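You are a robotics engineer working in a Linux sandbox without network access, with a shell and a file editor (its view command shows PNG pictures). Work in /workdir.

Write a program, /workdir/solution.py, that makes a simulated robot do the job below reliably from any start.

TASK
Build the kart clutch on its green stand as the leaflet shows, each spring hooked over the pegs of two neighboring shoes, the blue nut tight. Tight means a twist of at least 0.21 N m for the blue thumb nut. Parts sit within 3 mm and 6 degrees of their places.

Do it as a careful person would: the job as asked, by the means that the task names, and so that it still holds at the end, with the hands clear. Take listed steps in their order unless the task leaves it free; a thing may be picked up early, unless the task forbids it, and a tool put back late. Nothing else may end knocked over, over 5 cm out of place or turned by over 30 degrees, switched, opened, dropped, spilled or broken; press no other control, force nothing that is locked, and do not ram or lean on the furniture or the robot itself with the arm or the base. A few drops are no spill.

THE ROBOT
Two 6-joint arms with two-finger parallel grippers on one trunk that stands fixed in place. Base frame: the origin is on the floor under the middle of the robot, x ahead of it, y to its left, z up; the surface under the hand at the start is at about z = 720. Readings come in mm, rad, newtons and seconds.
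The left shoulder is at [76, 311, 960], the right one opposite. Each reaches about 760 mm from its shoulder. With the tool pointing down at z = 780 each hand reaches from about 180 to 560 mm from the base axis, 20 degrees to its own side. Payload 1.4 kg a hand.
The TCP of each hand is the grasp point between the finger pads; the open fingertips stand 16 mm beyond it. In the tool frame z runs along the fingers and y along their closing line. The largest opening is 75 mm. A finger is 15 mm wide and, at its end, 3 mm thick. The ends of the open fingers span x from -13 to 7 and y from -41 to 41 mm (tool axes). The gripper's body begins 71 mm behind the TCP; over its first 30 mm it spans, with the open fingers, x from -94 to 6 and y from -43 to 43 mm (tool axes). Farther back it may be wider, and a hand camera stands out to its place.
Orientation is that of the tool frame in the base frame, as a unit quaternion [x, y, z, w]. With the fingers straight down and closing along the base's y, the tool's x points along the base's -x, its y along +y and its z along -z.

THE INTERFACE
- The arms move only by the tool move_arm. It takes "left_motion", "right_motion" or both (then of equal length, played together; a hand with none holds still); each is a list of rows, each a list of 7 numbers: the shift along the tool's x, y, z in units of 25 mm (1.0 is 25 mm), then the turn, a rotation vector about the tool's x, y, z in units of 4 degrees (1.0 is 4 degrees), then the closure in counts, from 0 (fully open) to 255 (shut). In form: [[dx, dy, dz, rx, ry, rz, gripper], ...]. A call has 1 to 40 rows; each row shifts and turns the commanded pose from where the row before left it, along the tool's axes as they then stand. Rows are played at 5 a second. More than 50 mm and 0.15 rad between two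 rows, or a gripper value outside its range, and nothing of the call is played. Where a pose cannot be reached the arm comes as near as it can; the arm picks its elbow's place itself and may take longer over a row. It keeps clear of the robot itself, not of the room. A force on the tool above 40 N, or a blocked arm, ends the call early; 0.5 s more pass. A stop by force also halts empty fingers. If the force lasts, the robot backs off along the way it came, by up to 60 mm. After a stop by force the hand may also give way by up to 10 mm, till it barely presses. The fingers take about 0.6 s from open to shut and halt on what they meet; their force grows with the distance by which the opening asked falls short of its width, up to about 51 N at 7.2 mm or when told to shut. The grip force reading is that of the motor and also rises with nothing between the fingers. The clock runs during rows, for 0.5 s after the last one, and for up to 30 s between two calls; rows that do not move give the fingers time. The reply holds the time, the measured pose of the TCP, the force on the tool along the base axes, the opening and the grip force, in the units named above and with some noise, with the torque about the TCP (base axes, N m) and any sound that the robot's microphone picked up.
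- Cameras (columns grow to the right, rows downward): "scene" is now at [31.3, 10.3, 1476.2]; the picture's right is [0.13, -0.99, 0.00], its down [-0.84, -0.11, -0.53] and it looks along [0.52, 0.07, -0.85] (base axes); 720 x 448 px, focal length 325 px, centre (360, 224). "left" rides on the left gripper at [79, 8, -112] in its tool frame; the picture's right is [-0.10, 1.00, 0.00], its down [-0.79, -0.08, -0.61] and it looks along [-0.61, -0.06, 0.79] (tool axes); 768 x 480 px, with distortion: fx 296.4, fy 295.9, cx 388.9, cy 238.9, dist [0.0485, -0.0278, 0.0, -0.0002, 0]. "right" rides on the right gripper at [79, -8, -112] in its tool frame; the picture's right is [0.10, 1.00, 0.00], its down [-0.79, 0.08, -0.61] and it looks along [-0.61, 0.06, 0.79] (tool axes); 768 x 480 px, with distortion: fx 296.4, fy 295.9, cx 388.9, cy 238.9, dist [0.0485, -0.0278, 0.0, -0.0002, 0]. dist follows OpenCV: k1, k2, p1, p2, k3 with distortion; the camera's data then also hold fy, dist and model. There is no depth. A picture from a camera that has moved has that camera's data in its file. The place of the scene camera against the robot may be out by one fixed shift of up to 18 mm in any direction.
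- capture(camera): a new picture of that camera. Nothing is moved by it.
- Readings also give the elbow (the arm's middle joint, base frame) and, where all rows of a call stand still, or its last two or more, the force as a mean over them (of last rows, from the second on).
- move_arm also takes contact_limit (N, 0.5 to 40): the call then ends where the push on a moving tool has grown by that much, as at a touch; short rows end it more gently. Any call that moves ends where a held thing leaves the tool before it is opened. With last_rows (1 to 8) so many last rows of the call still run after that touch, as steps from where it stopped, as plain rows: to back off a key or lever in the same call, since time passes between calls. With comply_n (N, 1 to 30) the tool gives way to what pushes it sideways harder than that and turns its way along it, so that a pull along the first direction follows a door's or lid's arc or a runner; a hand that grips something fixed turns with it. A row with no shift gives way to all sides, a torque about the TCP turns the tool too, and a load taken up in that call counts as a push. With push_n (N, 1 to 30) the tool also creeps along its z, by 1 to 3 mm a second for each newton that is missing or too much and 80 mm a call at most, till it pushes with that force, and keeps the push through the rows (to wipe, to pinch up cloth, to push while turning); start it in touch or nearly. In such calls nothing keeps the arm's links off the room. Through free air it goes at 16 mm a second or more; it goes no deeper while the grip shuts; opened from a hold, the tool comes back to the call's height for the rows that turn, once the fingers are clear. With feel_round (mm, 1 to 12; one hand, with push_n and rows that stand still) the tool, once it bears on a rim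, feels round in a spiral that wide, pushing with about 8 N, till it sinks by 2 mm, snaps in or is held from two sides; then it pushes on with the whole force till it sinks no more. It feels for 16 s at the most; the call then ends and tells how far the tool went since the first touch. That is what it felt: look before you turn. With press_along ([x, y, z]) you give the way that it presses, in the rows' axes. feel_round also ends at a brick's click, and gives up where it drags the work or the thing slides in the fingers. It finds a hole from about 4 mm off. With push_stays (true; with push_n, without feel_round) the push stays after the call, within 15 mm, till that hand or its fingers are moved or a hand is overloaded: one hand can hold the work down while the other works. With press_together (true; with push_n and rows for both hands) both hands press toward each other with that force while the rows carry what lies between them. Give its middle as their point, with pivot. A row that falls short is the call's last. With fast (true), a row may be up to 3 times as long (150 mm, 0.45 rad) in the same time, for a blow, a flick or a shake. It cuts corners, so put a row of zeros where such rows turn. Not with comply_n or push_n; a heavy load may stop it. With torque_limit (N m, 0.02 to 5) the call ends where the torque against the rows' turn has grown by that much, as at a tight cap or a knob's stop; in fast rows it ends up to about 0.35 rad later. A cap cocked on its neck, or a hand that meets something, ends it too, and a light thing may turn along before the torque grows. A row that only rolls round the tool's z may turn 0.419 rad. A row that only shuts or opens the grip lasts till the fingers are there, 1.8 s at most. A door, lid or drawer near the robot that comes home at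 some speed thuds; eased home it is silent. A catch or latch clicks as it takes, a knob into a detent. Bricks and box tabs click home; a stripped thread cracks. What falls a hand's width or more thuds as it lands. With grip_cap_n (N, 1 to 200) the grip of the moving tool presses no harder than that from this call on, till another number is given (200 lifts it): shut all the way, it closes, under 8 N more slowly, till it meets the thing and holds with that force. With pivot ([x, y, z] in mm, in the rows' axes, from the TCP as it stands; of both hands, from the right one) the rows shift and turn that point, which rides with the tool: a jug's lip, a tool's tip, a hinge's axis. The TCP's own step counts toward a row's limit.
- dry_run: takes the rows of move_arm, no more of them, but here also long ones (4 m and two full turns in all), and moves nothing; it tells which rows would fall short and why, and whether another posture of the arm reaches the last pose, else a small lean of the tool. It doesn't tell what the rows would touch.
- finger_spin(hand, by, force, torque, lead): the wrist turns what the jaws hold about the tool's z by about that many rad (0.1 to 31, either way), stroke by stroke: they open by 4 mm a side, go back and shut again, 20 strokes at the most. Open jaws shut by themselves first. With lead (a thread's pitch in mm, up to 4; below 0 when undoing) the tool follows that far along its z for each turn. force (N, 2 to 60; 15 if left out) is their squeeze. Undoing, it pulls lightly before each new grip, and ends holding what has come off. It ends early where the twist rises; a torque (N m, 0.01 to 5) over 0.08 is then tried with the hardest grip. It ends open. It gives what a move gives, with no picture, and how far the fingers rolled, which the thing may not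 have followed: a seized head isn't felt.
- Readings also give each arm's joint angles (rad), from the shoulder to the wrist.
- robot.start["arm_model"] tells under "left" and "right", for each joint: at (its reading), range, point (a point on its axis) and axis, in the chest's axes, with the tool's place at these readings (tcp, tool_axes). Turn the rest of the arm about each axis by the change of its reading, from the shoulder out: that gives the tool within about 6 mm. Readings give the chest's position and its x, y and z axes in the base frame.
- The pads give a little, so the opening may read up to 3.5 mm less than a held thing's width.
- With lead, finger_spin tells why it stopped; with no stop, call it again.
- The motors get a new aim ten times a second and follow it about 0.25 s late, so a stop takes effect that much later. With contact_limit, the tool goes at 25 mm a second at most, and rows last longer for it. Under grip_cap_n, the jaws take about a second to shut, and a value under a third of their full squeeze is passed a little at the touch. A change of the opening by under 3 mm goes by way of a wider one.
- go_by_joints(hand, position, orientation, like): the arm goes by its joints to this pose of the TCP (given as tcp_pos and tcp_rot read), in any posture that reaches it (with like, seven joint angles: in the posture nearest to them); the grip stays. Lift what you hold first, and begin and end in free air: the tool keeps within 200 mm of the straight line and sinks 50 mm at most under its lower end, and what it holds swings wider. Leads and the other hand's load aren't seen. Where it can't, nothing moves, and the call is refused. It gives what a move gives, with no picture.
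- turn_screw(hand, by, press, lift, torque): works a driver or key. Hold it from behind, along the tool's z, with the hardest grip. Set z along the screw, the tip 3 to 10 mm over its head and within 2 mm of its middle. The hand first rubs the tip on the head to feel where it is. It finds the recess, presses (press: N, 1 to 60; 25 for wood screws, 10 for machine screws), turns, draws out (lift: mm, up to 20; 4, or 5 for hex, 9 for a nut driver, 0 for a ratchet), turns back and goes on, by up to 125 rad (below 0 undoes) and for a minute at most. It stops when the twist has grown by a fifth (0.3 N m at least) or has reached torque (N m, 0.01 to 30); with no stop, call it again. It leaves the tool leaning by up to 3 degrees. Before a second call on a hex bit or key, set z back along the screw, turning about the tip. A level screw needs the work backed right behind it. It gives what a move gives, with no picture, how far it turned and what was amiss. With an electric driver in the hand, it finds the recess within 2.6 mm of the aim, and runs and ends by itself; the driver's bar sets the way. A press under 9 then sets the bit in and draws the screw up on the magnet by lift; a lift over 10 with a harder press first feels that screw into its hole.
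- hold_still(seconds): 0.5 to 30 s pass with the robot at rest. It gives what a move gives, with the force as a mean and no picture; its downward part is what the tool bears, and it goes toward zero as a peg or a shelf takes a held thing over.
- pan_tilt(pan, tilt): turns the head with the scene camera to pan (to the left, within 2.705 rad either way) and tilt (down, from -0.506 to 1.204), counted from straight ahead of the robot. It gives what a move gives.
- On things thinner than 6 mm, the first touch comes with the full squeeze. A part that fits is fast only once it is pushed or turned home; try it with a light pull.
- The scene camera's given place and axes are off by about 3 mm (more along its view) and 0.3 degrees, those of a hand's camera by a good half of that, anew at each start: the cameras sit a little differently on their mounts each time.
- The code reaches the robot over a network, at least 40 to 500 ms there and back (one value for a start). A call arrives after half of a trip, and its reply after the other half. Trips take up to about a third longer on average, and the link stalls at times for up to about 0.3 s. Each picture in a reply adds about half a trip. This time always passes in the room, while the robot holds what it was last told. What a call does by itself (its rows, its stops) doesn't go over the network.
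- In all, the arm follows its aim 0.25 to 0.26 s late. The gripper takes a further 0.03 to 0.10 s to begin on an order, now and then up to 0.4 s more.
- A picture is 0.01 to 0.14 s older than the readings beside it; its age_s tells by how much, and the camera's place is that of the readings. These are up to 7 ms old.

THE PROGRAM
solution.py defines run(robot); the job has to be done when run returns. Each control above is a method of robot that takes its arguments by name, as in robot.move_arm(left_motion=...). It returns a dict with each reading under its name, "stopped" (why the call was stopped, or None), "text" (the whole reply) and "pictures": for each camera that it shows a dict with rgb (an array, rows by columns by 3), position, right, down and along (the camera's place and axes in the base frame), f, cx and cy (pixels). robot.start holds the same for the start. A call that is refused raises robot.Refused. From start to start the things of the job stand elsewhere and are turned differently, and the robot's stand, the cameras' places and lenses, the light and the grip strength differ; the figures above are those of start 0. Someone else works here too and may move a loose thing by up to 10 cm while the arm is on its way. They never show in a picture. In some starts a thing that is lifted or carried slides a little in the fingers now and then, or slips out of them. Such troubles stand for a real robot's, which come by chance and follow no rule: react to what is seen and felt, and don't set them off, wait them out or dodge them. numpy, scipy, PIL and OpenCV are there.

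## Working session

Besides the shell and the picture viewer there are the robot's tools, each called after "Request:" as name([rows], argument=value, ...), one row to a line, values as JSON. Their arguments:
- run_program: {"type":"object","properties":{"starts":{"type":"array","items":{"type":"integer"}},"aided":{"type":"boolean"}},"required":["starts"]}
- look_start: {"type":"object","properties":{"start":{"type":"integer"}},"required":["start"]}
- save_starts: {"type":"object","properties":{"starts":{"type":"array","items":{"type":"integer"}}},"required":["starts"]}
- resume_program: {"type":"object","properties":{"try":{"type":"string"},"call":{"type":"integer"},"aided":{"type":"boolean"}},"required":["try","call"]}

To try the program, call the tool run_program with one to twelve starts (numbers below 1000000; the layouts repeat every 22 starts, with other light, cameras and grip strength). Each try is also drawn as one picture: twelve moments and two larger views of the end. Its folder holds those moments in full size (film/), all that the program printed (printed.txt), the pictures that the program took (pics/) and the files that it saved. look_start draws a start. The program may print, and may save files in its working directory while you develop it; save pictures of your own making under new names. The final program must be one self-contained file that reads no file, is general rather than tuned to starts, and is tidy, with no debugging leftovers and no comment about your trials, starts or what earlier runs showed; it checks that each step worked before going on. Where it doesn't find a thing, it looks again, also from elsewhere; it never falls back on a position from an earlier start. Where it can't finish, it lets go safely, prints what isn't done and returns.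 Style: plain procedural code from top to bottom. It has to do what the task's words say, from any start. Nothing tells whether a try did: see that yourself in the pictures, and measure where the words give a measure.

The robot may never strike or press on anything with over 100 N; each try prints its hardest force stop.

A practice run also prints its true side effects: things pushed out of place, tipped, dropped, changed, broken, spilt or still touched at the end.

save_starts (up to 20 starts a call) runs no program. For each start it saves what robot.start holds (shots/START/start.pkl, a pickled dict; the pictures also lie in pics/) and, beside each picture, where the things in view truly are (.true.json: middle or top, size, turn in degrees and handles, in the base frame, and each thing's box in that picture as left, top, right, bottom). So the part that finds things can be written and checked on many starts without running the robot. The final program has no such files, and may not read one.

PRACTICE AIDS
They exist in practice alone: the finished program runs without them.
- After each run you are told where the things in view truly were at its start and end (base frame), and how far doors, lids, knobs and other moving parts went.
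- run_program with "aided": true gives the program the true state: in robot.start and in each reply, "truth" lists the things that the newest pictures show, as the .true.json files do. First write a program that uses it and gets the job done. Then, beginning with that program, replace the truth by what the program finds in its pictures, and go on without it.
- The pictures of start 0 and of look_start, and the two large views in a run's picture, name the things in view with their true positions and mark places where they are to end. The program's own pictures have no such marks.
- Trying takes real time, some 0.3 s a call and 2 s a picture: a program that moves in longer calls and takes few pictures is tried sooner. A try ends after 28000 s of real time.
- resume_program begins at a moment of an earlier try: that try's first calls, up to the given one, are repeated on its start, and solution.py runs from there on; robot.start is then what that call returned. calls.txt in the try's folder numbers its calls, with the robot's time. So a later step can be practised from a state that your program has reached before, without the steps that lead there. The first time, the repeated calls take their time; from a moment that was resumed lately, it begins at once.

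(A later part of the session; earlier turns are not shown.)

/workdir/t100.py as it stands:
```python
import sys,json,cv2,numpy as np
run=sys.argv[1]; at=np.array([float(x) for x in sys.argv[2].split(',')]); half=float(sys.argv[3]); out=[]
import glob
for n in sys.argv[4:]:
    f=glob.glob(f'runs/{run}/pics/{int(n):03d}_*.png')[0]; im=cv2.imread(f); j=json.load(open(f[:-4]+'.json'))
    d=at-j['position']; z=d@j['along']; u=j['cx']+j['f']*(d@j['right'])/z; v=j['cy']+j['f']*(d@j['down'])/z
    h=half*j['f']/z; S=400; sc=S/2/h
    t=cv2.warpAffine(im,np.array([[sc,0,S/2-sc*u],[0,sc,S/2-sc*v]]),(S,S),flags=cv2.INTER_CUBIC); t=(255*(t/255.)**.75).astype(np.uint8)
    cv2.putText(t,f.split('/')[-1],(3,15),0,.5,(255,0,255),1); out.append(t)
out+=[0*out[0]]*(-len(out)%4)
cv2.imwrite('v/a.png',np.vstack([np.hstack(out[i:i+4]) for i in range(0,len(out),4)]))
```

View /workdir/runs/032_start22008/film.png

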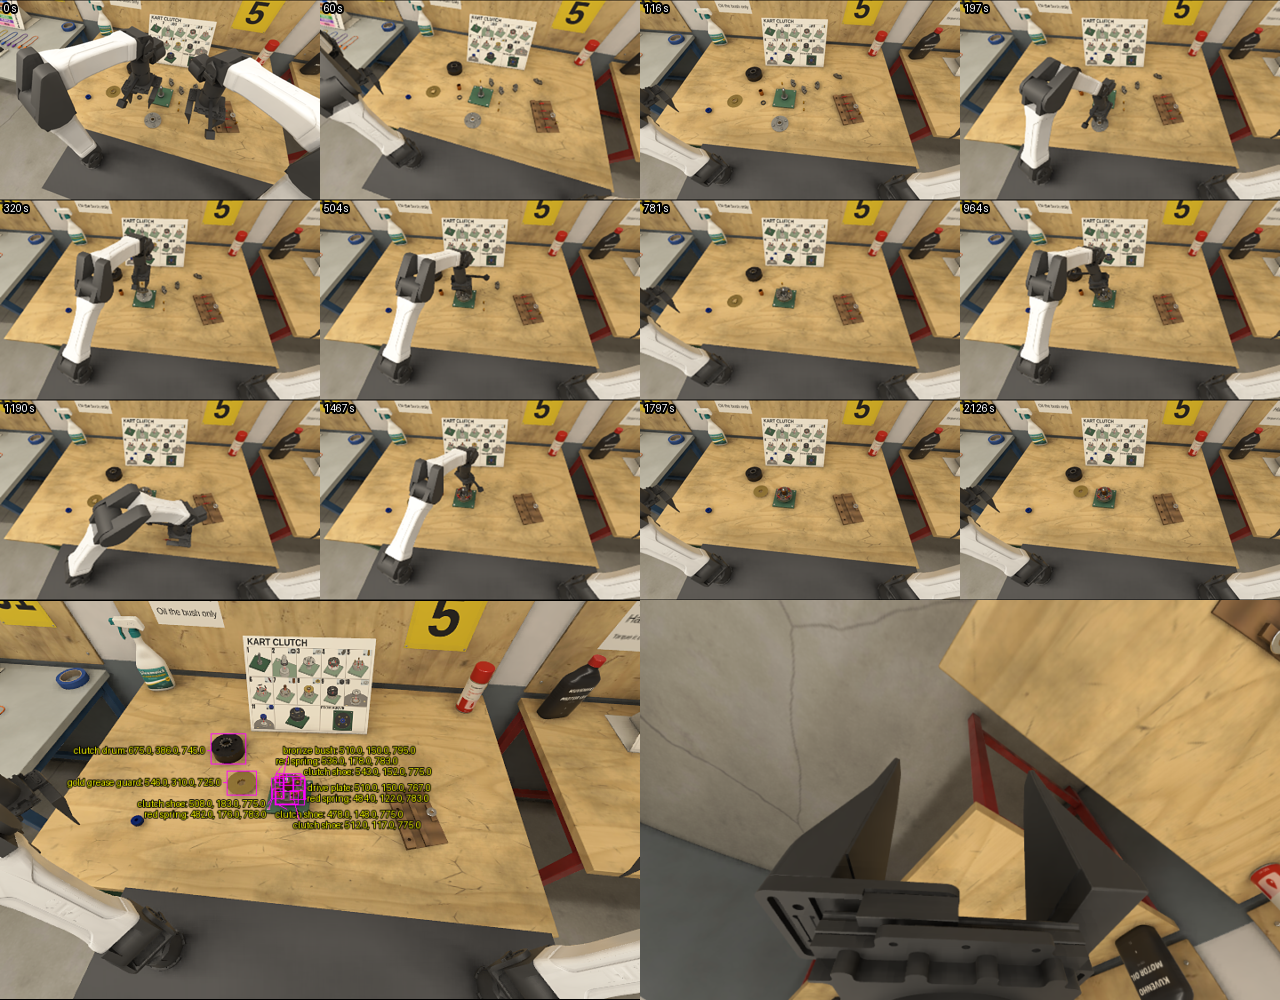

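View /workdir/runs/032_start22021/film.png

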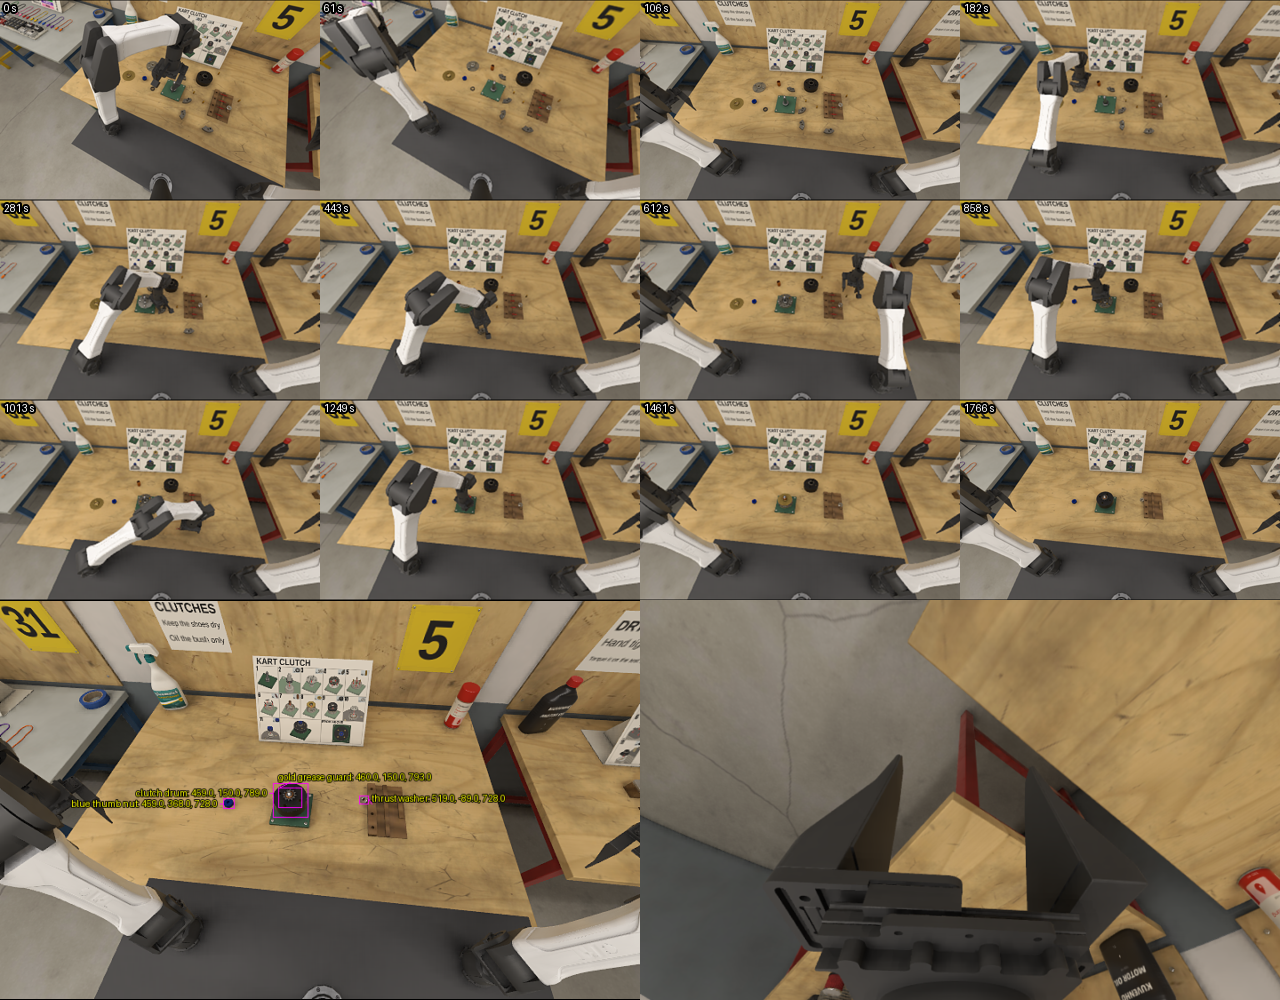

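```bash
cd /workdir; python3 t100.py 032_start22021 519,-89,728 45 723 726 729 734 736 740 742 745 748 750 752 754 756 759 763 765 767 769 771 773; cp v/a.png v/b.png; sed -n '720,782p' runs/032_start22021/calls.txt | cut -c1-110; ls runs/032_start22008/pics | grep png | tail -110 | head -62 | tr '\n' ' '
```

```text
595_left.png 599_right.png 602_right.png 605_right.png 617_left.png 620_left.png 623_left.png 627_left.png 629_left.png 639_left.png 642_left.png 644_left.png 647_left.png 654_left.png 657_left.png 659_left.png 662_left.png 665_left.png 670_left.png 672_left.png 678_left.png 681_left.png 684_left.png 687_left.png 692_left.png 694_left.png 696_left.png 698_left.png 700_scene.png 702_left.png 704_left.png 706_left.png 708_left.png 710_left.png 712_left.png 714_left.png 716_left.png 718_left.png 720_left.png 722_left.png 724_left.png 726_left.png 728_left.png 732_right.png 734_right.png 736_right.png 738_right.png 740_right.png 742_right.png 744_right.png 746_right.png 748_right.png 751_left.png 753_left.png 755_left.png 757_left.png 759_scene.png 761_left.png 763_left.png 765_left.png 767_left.png 769_left.png 
```

View /workdir/v/b.png

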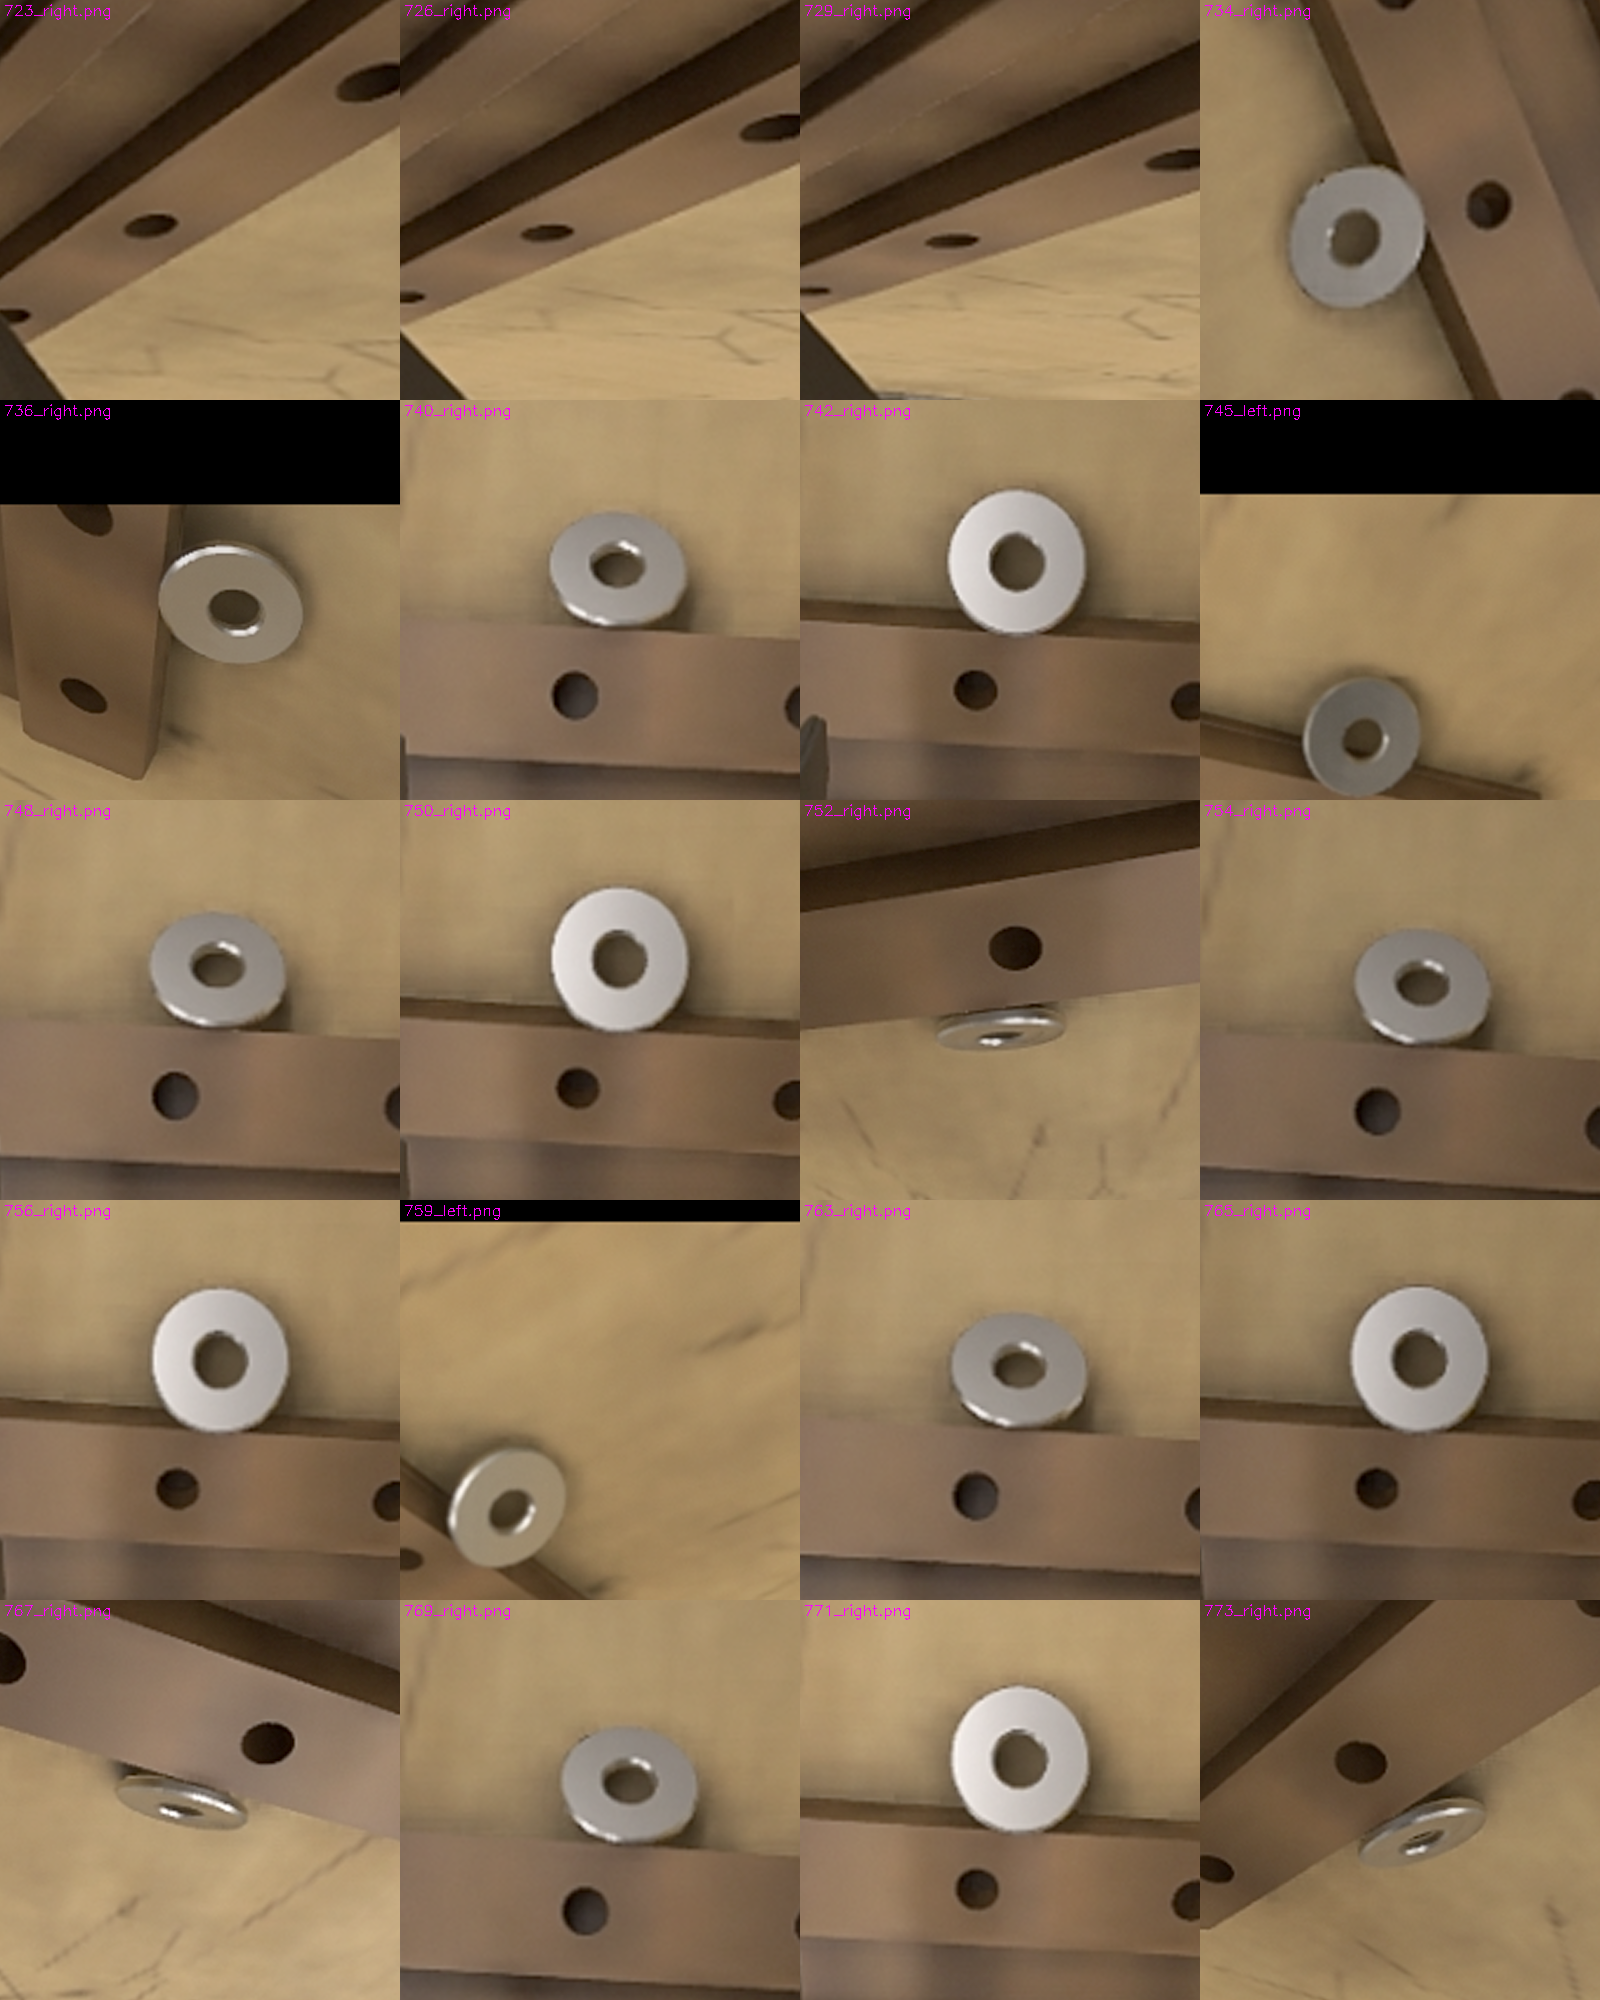

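```bash
cd /workdir; python3 t100.py 032_start22008 546,310,725 70 687 692 694 696 698 702 704 706 708 710 712 714 716 718 720 722; cp v/a.png v/b.png;  python3 t100.py 032_start22008 463,453,725 70 678 681 684 687 692 694 696 698; cp v/a.png v/c.png; wc -l runs/032_start22008/calls.txt; grep -n "" runs/032_start22008/calls.txt | sed -n '675,700p' | cut -c1-150; cat src/shape.py
```

```text
809 runs/032_start22008/calls.txt
675:675 1726.0 s capture
676:676 1730.7 s move_arm
677:677 1731.2 s capture
678:678 1736.5 s move_arm
679:679 1737.0 s capture
680:680 1740.5 s move_arm
681:681 1741.0 s capture
682:682 1747.1 s move_arm
683:683 1747.6 s capture
684:684 1751.9 s move_arm
685:685 1752.4 s capture
686:686 1756.5 s move_arm
687:687 1757.0 s capture
688:688 1765.4 s move_arm
689:689 1771.6 s move_arm
690:690 1772.0 s capture
691:691 1777.0 s move_arm
692:692 1777.5 s capture
693:693 1782.9 s move_arm
694:694 1783.4 s capture
695:695 1789.5 s move_arm
696:696 1789.9 s capture
697:697 1796.6 s move_arm
698:698 1797.0 s capture
699:699 1802.2 s move_arm
700:700 1802.7 s capture
# ---- The shapes of the things ----

def arc(radius, at=(0, 0), span=180):
    a = np.radians(np.linspace(-span, span, max(14, round(radius * span / 40)), endpoint=span < 180))
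    return radius * np.c_[np.cos(a), np.sin(a)] + at


def oblong(length, width, at=(0, 0)):
    return np.array([[1, -1], [1, 1], [-1, 1], [-1, -1]]) * [length / 2, width / 2] + at


def dee(radius, flat):
    """A circle with a flat toward +x."""
    return -arc(radius, span=180 - math.degrees(math.acos(flat / radius)))


def cog(tip, root, teeth):
    a = (np.repeat(np.arange(teeth), 4) + np.tile([-0.36, -0.07, 0.07, 0.36], teeth)) * 2 * math.pi / teeth
    return np.c_[np.cos(a), np.sin(a)] * np.tile([root, tip, tip, root], teeth)[:, None]


def prism(outline, low, high, hole=False, rounded=False, frame=None):
    return SimpleNamespace(outline=outline[::-1] if hole else outline, low=low, high=high, hole=hole, rounded=rounded, frame=frame)


def prism_edges(p):
    """Points on a prism's edges: place, direction, the normals of the two faces, and whether it shows only as an outline."""
    rows = []
    step = np.roll(p.outline, -1, 0) - p.outline
    along = np.c_[step / np.linalg.norm(step, axis=1)[:, None], np.zeros(len(step))]
    out = np.cross(along, UP)
    height = p.high - p.low
    for i, corner in enumerate(p.outline):
        n = max(1, round(np.linalg.norm(step[i]) / 1.5))
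        for k in range(n):
            xy = corner + step[i] * (k + 0.5) / n
            rows.append([*xy, p.high, *along[i], *out[i], *UP, p.rounded])
            rows.append([*xy, p.low, *along[i], *out[i], *-UP, p.rounded])
        n = round(height / 2)
        for k in range(n if n > 1 else 0):
            rows.append([*corner, p.low + height * (k + 0.5) / n, *UP, *out[i - 1], *out[i], out[i] @ out[i - 1] > 0.8])
    rows = np.array(rows)
    if p.frame is not None:
        rows[:, :12] = (rows[:, :12].reshape(-1, 3) @ p.frame[:3, :3].T).reshape(-1, 12)
        rows[:, :3] += p.frame[:3, 3]
    return rows


def solid(*prisms):
    """A part made of prisms: its edges and a map of its heights, at four cells to the millimetre."""
    edges = [prism_edges(p) for p in prisms]
    rows = np.vstack(edges)
    half = math.ceil(abs(rows[:, :2]).max()) + 2
    relief = np.zeros((8 * half, 8 * half), np.float32)
    for p in prisms:
        if p.frame is None:
            cv2.fillPoly(relief, [np.round((p.outline + half) * 64).astype(np.int32)], 0 if p.hole else p.high, shift=4)
    j, i = np.nonzero(relief[::16, ::16])
    cloud = np.vstack([rows[rows[:, 2] > 0, :3], np.c_[4 * i - half, 4 * j - half, relief[16 * j, 16 * i]]])
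    cloud = cloud[np.unique(np.round(cloud / 2.5), axis=0, return_index=True)[1]]
    cloud = cloud[np.argsort(-cloud[:, 2], kind="stable")]
    tops = cloud[np.unique(np.round(cloud[:, :2] / 12), axis=0, return_index=True)[1]]
    return SimpleNamespace(prisms=prisms, points=rows[:, :3], along=rows[:, 3:6], faces=rows[:, 6:12].reshape(-1, 2, 3),
                           smooth=rows[:, 12] > 0, owner=np.repeat(np.arange(len(edges)), [len(e) for e in edges]),
                           relief=relief, half=half, cloud=cloud, tops=tops,
                           height=rows[:, 2].max() + rows[:, 2].min(), radius=np.linalg.norm(rows[:, :2], axis=1).max())


def ring(outer, inner, low, high):
    return prism(arc(outer), low, high), prism(arc(inner), low, high, hole=True)


def turn(angle, p=(0, 0, 0)):
    return pose(rot(UP * angle), p)


# The radius of the plate's lugs, the places of a peg and of the pocket on a shoe, and that of an eye on a spring.
LUG = 35.5
PEG = np.array([4.65, 13.85])
POCKET = np.array([-8.0, 12.3])
EYE = 18.75
QUARTERS = [k * math.pi / 2 for k in range(4)]
SHAPES = {
    "stand": solid(prism(oblong(130.1, 130.1), 0, 10), prism(arc(19.85), 10, 28),
                   prism(dee(9.3, 7.4), 28, 93.8), prism(arc(4.5), 93.8, 108.5)),
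    "board": solid(prism(oblong(124, 196), 0, 4), prism(oblong(28, 196, (-48, 0)), 4, 16),
                   prism(oblong(13, 196), 4, 11.4), prism(oblong(15, 60, (48, 0)), 4, 12)),
    "spacer": solid(*ring(14.3, 10.1, 0.3, 7.7)),
    "plate": solid(prism(arc(48), 0, 4.8), prism(arc(13.6), 4.8, 17.6), prism(dee(9.7, 7.9), 0, 17.6, hole=True),
                   *[prism(oblong(8.8, 4.6, (LUG, 0)) @ rot(UP * a)[:2, :2].T, 4.8, 18) for a in QUARTERS]),
    "shoe": solid(prism(np.vstack([arc(48.1, (-LUG, 0), 41.1), arc(22.5, (-LUG, 0), 41.1)[::-1]]), 0, 16),
                  prism(oblong(10.7, 6.7), 0, 16, hole=True), prism(arc(4.85, POCKET), 0, 16, hole=True),
                  prism(arc(1.35, PEG), 16, 23.5), prism(arc(1.35, PEG * [1, -1]), 16, 23.5)),
    "weight": solid(prism(arc(4.4), 0.8, 24.2, rounded=True)),
    "spring": solid(prism(arc(3.55), -11.8, 11.8, frame=pose(rot([0, math.pi / 2, 0]), [0, 0, 3.7])),
                    *[prism(arc(r, (x, 0)), 3.5, 3.9, hole=r < 3) for x in (-EYE, EYE) for r in (4, 2.5)]),
    "bush": solid(prism(arc(12.35), 1, 39, rounded=True), prism(arc(11), 0, 40, hole=True)),
    "guard": solid(prism(arc(46), 0, 1.3), prism(arc(16.3), 1.3, 10.3), prism(arc(13.2), 0, 10.3, hole=True)),
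    "drum": solid(prism(arc(53), 0, 35), prism(cog(21, 15.5, 12), 43, 50), prism(arc(13.5), 0, 50, hole=True)),
    "washer": solid(*ring(14.3, 5.7, 0.3, 2.7)),
    "nut": solid(prism(arc(9), 0, 4), prism(arc(15.9), 4, 15.7), prism(arc(5.1), 0, 15.7, hole=True)),
}
```

View /workdir/v/b.png

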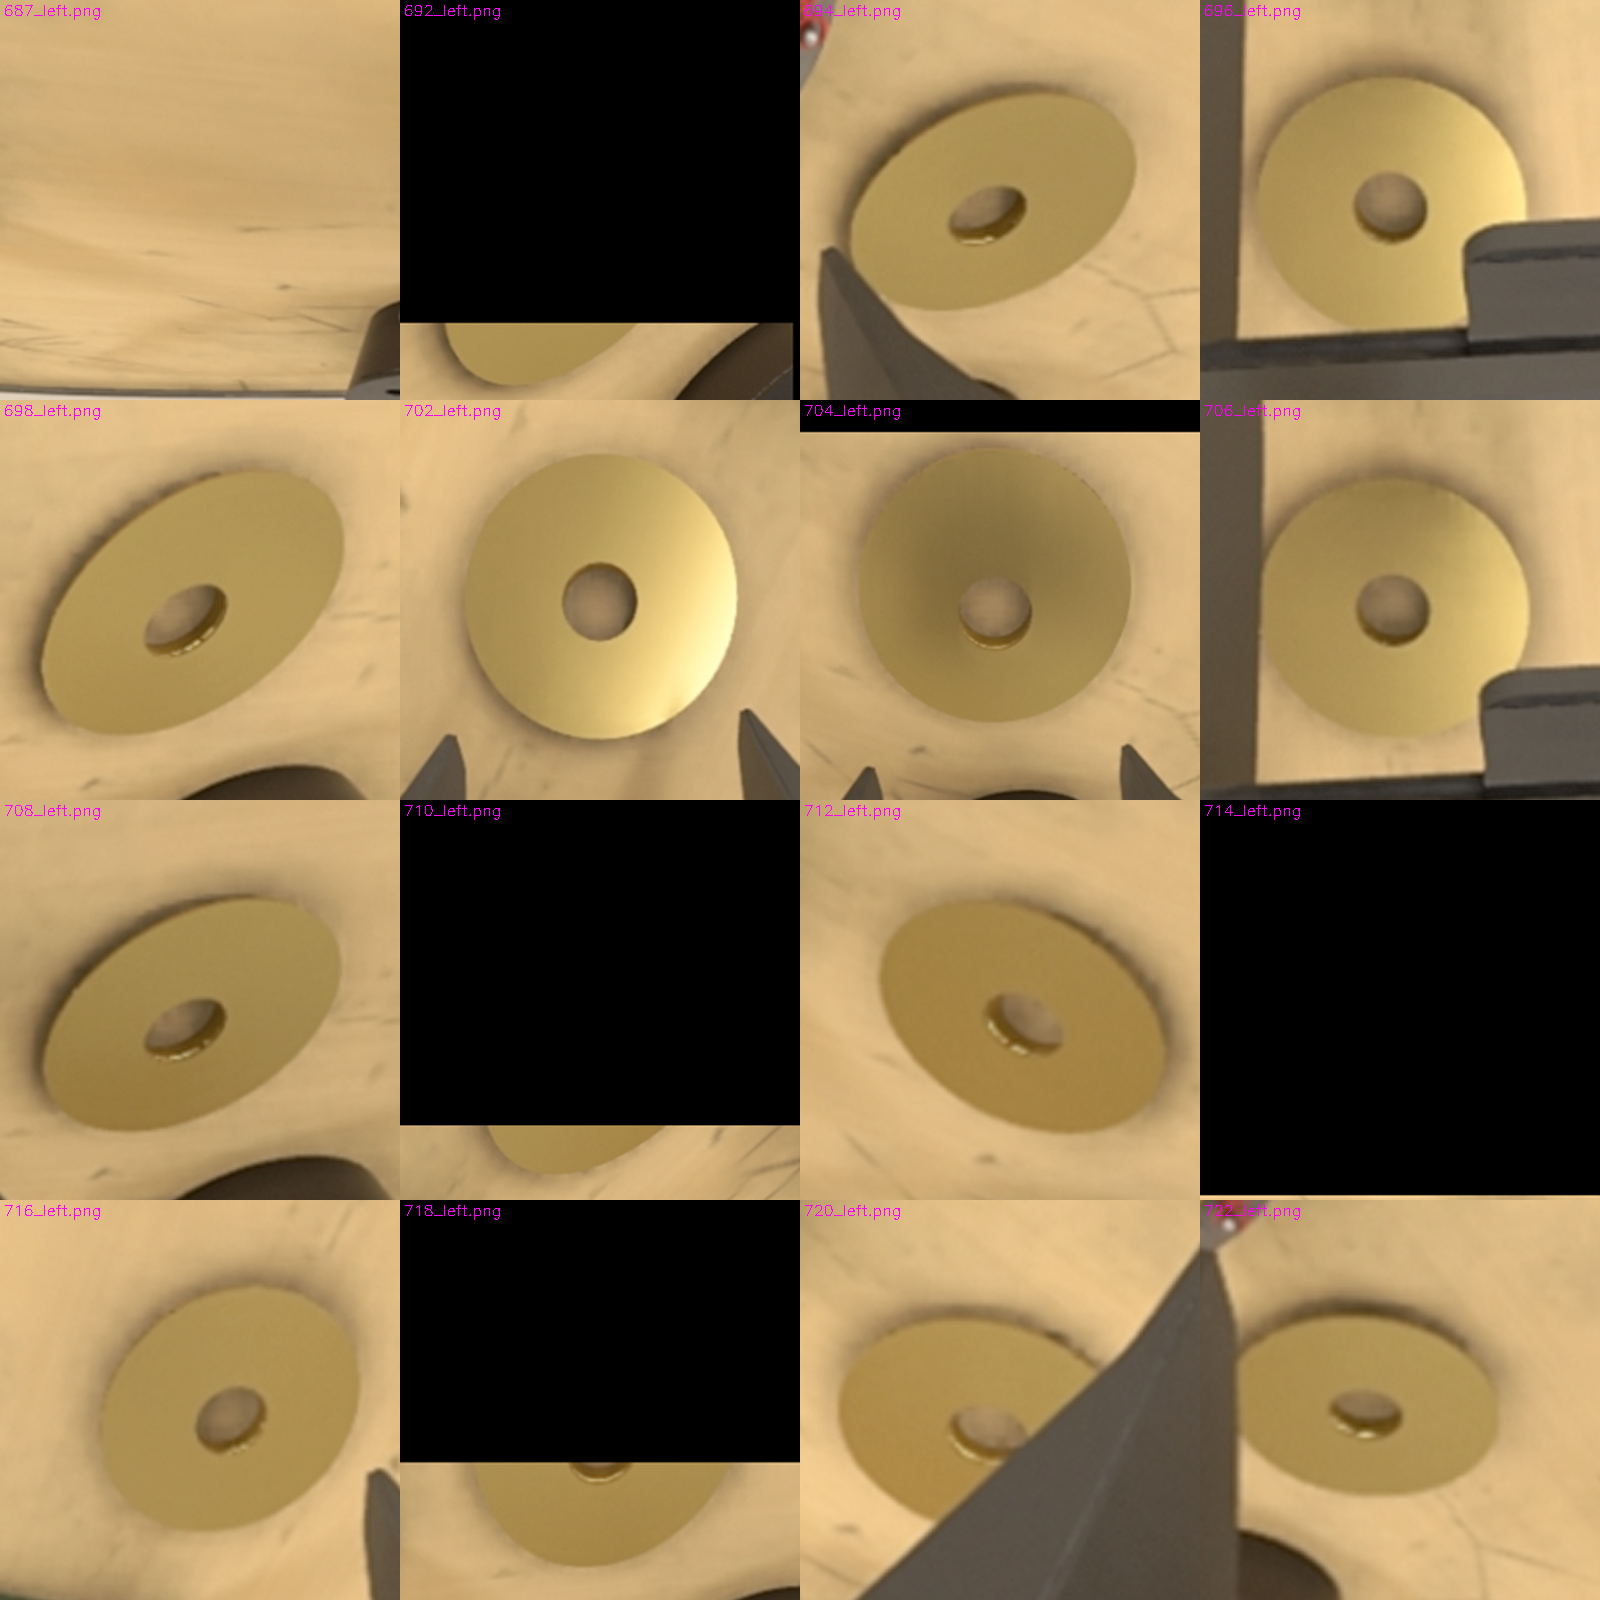

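```bash
cd /workdir; cat src/see.py | sed -n '60,190p'; grep -n "locate(\|upright(\|stances(\|laid(\|rests(\|slant(" src/{fix,nut,job,act,mot}.py; cat t101.py | head -40; for d in runs/032_*; do stat -c '%y %n' $d/printed.txt | cut -c12-19,36-; done; nproc
```

```text
    return SimpleNamespace(**{**vars(shot), **changes})


def tint(colours, channel):
    """How much more red there is than green (channel 1) or blue (channel 2)."""
    return (colours[..., 0] - colours[..., channel]) / (colours[..., 0] + colours[..., channel])


def brass_about(shot, T, low, gap):
    """How brassy a picture is within the outline of a weight, from a height up, and in a band at a gap around that."""
    def outline(grown):
        uv = project(shot, apply(T, np.vstack([at_height(arc(4.4 + grown), z) for z in (low, 24.5)])))
        return cv2.fillConvexPoly(np.zeros_like(shot.free), cv2.convexHull(np.round(uv * 16).astype(np.int32)), 1, shift=4) > 0

    return [np.r_[tint(shot.soft[where], 2), 0] for where in (outline(0), outline(gap + 3) & ~outline(gap))]


def suited(shot, kind):
    """The picture as it shows a kind of part best: springs by their redness alone."""
    return altered(shot, soft=np.dstack([1.5 * tint(shot.soft, 1)] * 2)) if kind == "spring" else shot


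def visible_edges(shot, group, others=()):
    """Places and directions of those edge points of a group of things that the picture should show."""
    eye = shot.C[:3, 3]
    found = []
    for part in group:
        shape = part.shape
        facing = np.einsum("nfk,nk->nf", shape.faces, apply(inv(part.T), eye) - shape.points) > 0
        at = np.flatnonzero(np.where(shape.smooth, facing[:, 0] != facing[:, 1], facing.any(1)))
        at = at[in_view(shot, apply(part.T, shape.points[at]))]
        lifted = shape.points[at] + 0.4 * shape.faces[at, 0] + 0.4 * shape.faces[at, 1] * [1, 1, 0] + 0.2 * UP
        at = at[~hidden(apply(part.T, lifted), eye, list(group) + list(others))]
        found.append(np.c_[apply(part.T, shape.points[at]), shape.along[at] @ part.T[:3, :3].T, at])
    found = np.vstack(found)
    return found[:, :3], found[:, 3:6], found[:, 6].astype(int)


def edge_offsets(shot, points, along, spread):
    """For each edge point: how far across it the picture has an edge, how clear that is, and the way across."""
    uv = project(shot, points)
    run = project(shot, points + along) - uv
    run /= np.linalg.norm(run, axis=1)[:, None] + 1e-9
    across = run[:, ::-1] * [1, -1]
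    steps = np.arange(-2.5 * spread - 1, 2.5 * spread + 1.01, 0.5)
    line = uv[:, None] + steps[:, None] * across[:, None]
    profile = sum(sample(shot.soft, line + k * run[:, None]) for k in (-1, 0, 1)) / 3
    slope = np.linalg.norm(profile[:, 2:] - profile[:, :-2], axis=-1)
    a, b, c = slope[:, :-2], slope[:, 1:-1], slope[:, 2:]
    offset = steps[2:-2] + 0.25 * (c - a) / np.maximum(2 * b - a - c, 1e-9)
    clear = np.where((b >= a) & (b > c), b ** 2 / (b ** 2 + 0.03 ** 2), 0)
    best = np.argmax(clear * np.sqrt(b) * np.exp(-0.5 * (steps[2:-2] / spread) ** 2), axis=1)[:, None]
    clear = np.take_along_axis(clear, best, 1)[:, 0]
    return np.where(clear > 0, np.take_along_axis(offset, best, 1)[:, 0], 0), clear, across


def align(shot, edges, frame, sigma, spread, move=np.eye(4)):
    """Finds the rigid motion that lays edge points onto the picture's edges. sigma: how far they may shift and turn in the frame.
    move: the motion to begin with. Returns the motion and the share of the points that agree."""
    first = inv(frame) @ move @ frame
    x = np.r_[first[:3, 3], rotvec(first[:3, :3])]
    prior = np.asarray(sigma, float) ** -2
    for step in range(12):
        if step % 4 == 0:
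            points, along = edges(move)
        if len(points) < 12:
            return move, 0.0
        now = apply(move, points)
        reach = max(0.8, spread * 0.78 ** step)
        offset, clear, across = edge_offsets(shot, now, along @ move[:3, :3].T, reach)
        uv = project(shot, now)
        slope = np.stack([((project(shot, now + 0.1 * axis) - uv) * across).sum(1) * 10 for axis in frame[:3, :3].T], 1)
        J = np.c_[slope, np.cross(apply(inv(frame), now) - x[:3], slope)]
        w = clear / (1 + (offset / reach) ** 2) ** 2 * min(1, 100 / len(points)) / 0.5 ** 2
        x = x + np.linalg.solve(J.T @ (J * w[:, None]) + np.diag(prior), J.T @ (w * offset) - prior * x)
        move = frame @ pose(rot(x[3:]), x[:3]) @ inv(frame)
    return move, float(np.mean(clear * np.exp(-0.5 * (offset / 0.9) ** 2)))


def fit(shot, group, frame, sigma, others=(), spread=3.0, start=np.eye(4)):
    """Aligns a rigid group of things with the picture."""
    def edges(move):
        points, along, _ = visible_edges(shot, [thing(part.kind, move @ part.T) for part in group], others)
        return apply(inv(move), points), along @ move[:3, :3]

    return align(suited(shot, group[0].kind), edges, frame, sigma, spread, start)


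def measure_mount(shots):
    """How a hand's camera sits on its mount, from where the open fingers show in its pictures."""
    hand = shots[0].hand
    view = prepare(altered(shots[0], rgb=np.median([s.rgb for s in shots], 0), C=W.mount[hand]))
    points = np.vstack([a + (b - a) * np.linspace(0.2, 0.8, 6)[:, None] for a, b in zip(FINGER_OUTLINE, FINGER_OUTLINE[1:])])
    along = np.repeat([unit(d) for d in np.diff(FINGER_OUTLINE, axis=0)], 6, 0)
    both = [np.vstack([v, v * [1, -1, 1]]) for v in (points, along)]
    move, agree = align(view, lambda move: both, W.mount[hand], [1.6, 1.6, 2.5, 0.003, 0.003, 0.003], 7.0)
    error = inv(W.mount[hand]) @ inv(move) @ W.mount[hand]
    say("mount", hand, error[:3, 3], agree)  #D
    if agree > 0.5:
        W.model[hand][11:17] = np.r_[error[:3, 3], rotvec(error[:3, :3])]


def search(shot, part, radius, poses, others=()):
    """Tries each of the poses at all level shifts within a radius. Returns the best."""
    centre = apply(part.T, [0, 0, 0.6 * part.shape.height])
    cell = max(0.6, np.linalg.norm(centre - shot.C[:3, 3]) / shot.K[0, 0] * 1.2)
    r = math.ceil(radius / cell)
    n = r + math.ceil((part.shape.radius + 1.5 * part.shape.height) / cell)
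    xs, ys = np.meshgrid(np.arange(-n, n + 1) * cell, np.arange(-n, n + 1) * cell)
    uv = project(shot, centre + np.stack([xs, ys, 0 * xs], -1))
    flat, free = sample(suited(shot, part.kind).soft, uv), sample(shot.free, uv)
    gx, gy = cv2.Sobel(flat, -1, 1, 0) / 8, cv2.Sobel(flat, -1, 0, 1) / 8
    maps = []
    for a in np.arange(12) * math.pi / 12:
        across = ((gy * math.cos(a) - gx * math.sin(a)) ** 2).sum(-1)
        lengthwise = ((gx * math.cos(a) + gy * math.sin(a)) ** 2).sum(-1)
        strength = (across - lengthwise) / (across + 4 * lengthwise + 0.03 ** 2)
        maps.append(cv2.GaussianBlur(np.where(free > 0, np.maximum(strength, 0), 0.2).astype(np.float32), (0, 0), 0.7))
    best = (-1.0, part.T)
    for T in poses:
        points, along, _ = visible_edges(shot, [thing(part.kind, T)], others)
        keep = slice(None, None, max(1, len(points) // 150))
        a, b = (on_plane(shot.C, apply(inv(shot.C), p[keep]), centre[2])[:, :2] for p in (points, points + along))
        bins = np.round(np.arctan2(*(b - a).T[::-1]) * 12 / math.pi).astype(int) % 12
        total = np.zeros((2 * r + 1, 2 * r + 1), np.float32)
        for k, (i, j) in zip(bins, np.clip(np.round((a - centre[:2]) / cell).astype(int) + n - r, 0, 2 * (n - r))):
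            total += maps[k][j:j + 2 * r + 1, i:i + 2 * r + 1]
        _, score, _, at = cv2.minMaxLoc(total / (len(a) + 15))
        if score > best[0]:
            best = (score, pose(None, np.r_[(np.array(at) - r) * cell, 0]) @ T)
    return best[1]
src/job.py:26:        locate(shots, part, 15, close=True)
src/act.py:201:    arm.direct, arm.mountable = plan.direct, plan.grip.final and part.oriented and slant(arm.lay) < 0.3
src/act.py:225:    part.T = laid(part.kind, (T @ inv(arm.grasp))[:3, :3], np.r_[middle(part)[:2], TABLE])
from fake import *
import glob
cks=pickle.load(open('runs/029_start188/dev.pkl','rb'))[0]
def reset():
    n,reply,state=pickle.loads(cks[-1]);unflatten(state);W.reply=reply
reset()
print([p.kind for p in W.built])
def load_shot(n,run='028_start188'):
    f=glob.glob(f'runs/{run}/pics/{n:03d}_*.png')[0]; pic=json.load(open(f[:-4]+'.json')); pic['rgb']=cv2.imread(f)[...,::-1].copy()
    hand=f.split('_')[-1][:-4]; K,dist=lens(pic); given=camera_pose(pic)
    s=SimpleNamespace(hand=hand,rgb=pic['rgb'],K=K,dist=dist,given=given,q=ik(hand,given@inv(W.mount[hand])),slack=np.zeros(6),scatter=np.zeros(6),opening=75)
    s.C=model_camera(s)[0]; return s
if __name__=='__main__':
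  for n,o in ((322,14),(355,8),(357,8),(364,14),(367,75),(369,75),(371,75),(373,75)):
    s=load_shot(n); s.opening=o; prepare(s)
    say=lambda *a:None
    reset(); measure_stand(s); measure_stand(s)
    got=np.degrees(askew(mounted('plate')[0])[1])
    g=mounted('plate','shoe','weight'); out=[]
    for a in range(-12,9,2):
        mv,ag=fit(s,g,g[0].T,[1e-3,1e-3,1e-3,1e-5,1e-5,0.03],W.built[:2],2.0,g[0].T@turn(math.radians(a-got))@inv(g[0].T))
        out.append('%.0f:%.2f'%(got+math.degrees(heading(mv[:,0])),ag))
    print(n,'got %.1f'%got,' '.join(out))
18:50:37 runs/032_start22001/printed.txt
18:48:55 runs/032_start22002/printed.txt
18:48:08 runs/032_start22004/printed.txt
18:49:15 runs/032_start22006/printed.txt
18:49:42 runs/032_start22008/printed.txt
18:59:20 runs/032_start22010/printed.txt
18:55:07 runs/032_start22011/printed.txt
18:51:34 runs/032_start22013/printed.txt
19:01:27 runs/032_start22016/printed.txt
18:58:07 runs/032_start22017/printed.txt
18:46:24 runs/032_start22020/printed.txt
18:44:04 runs/032_start22021/printed.txt
2
```

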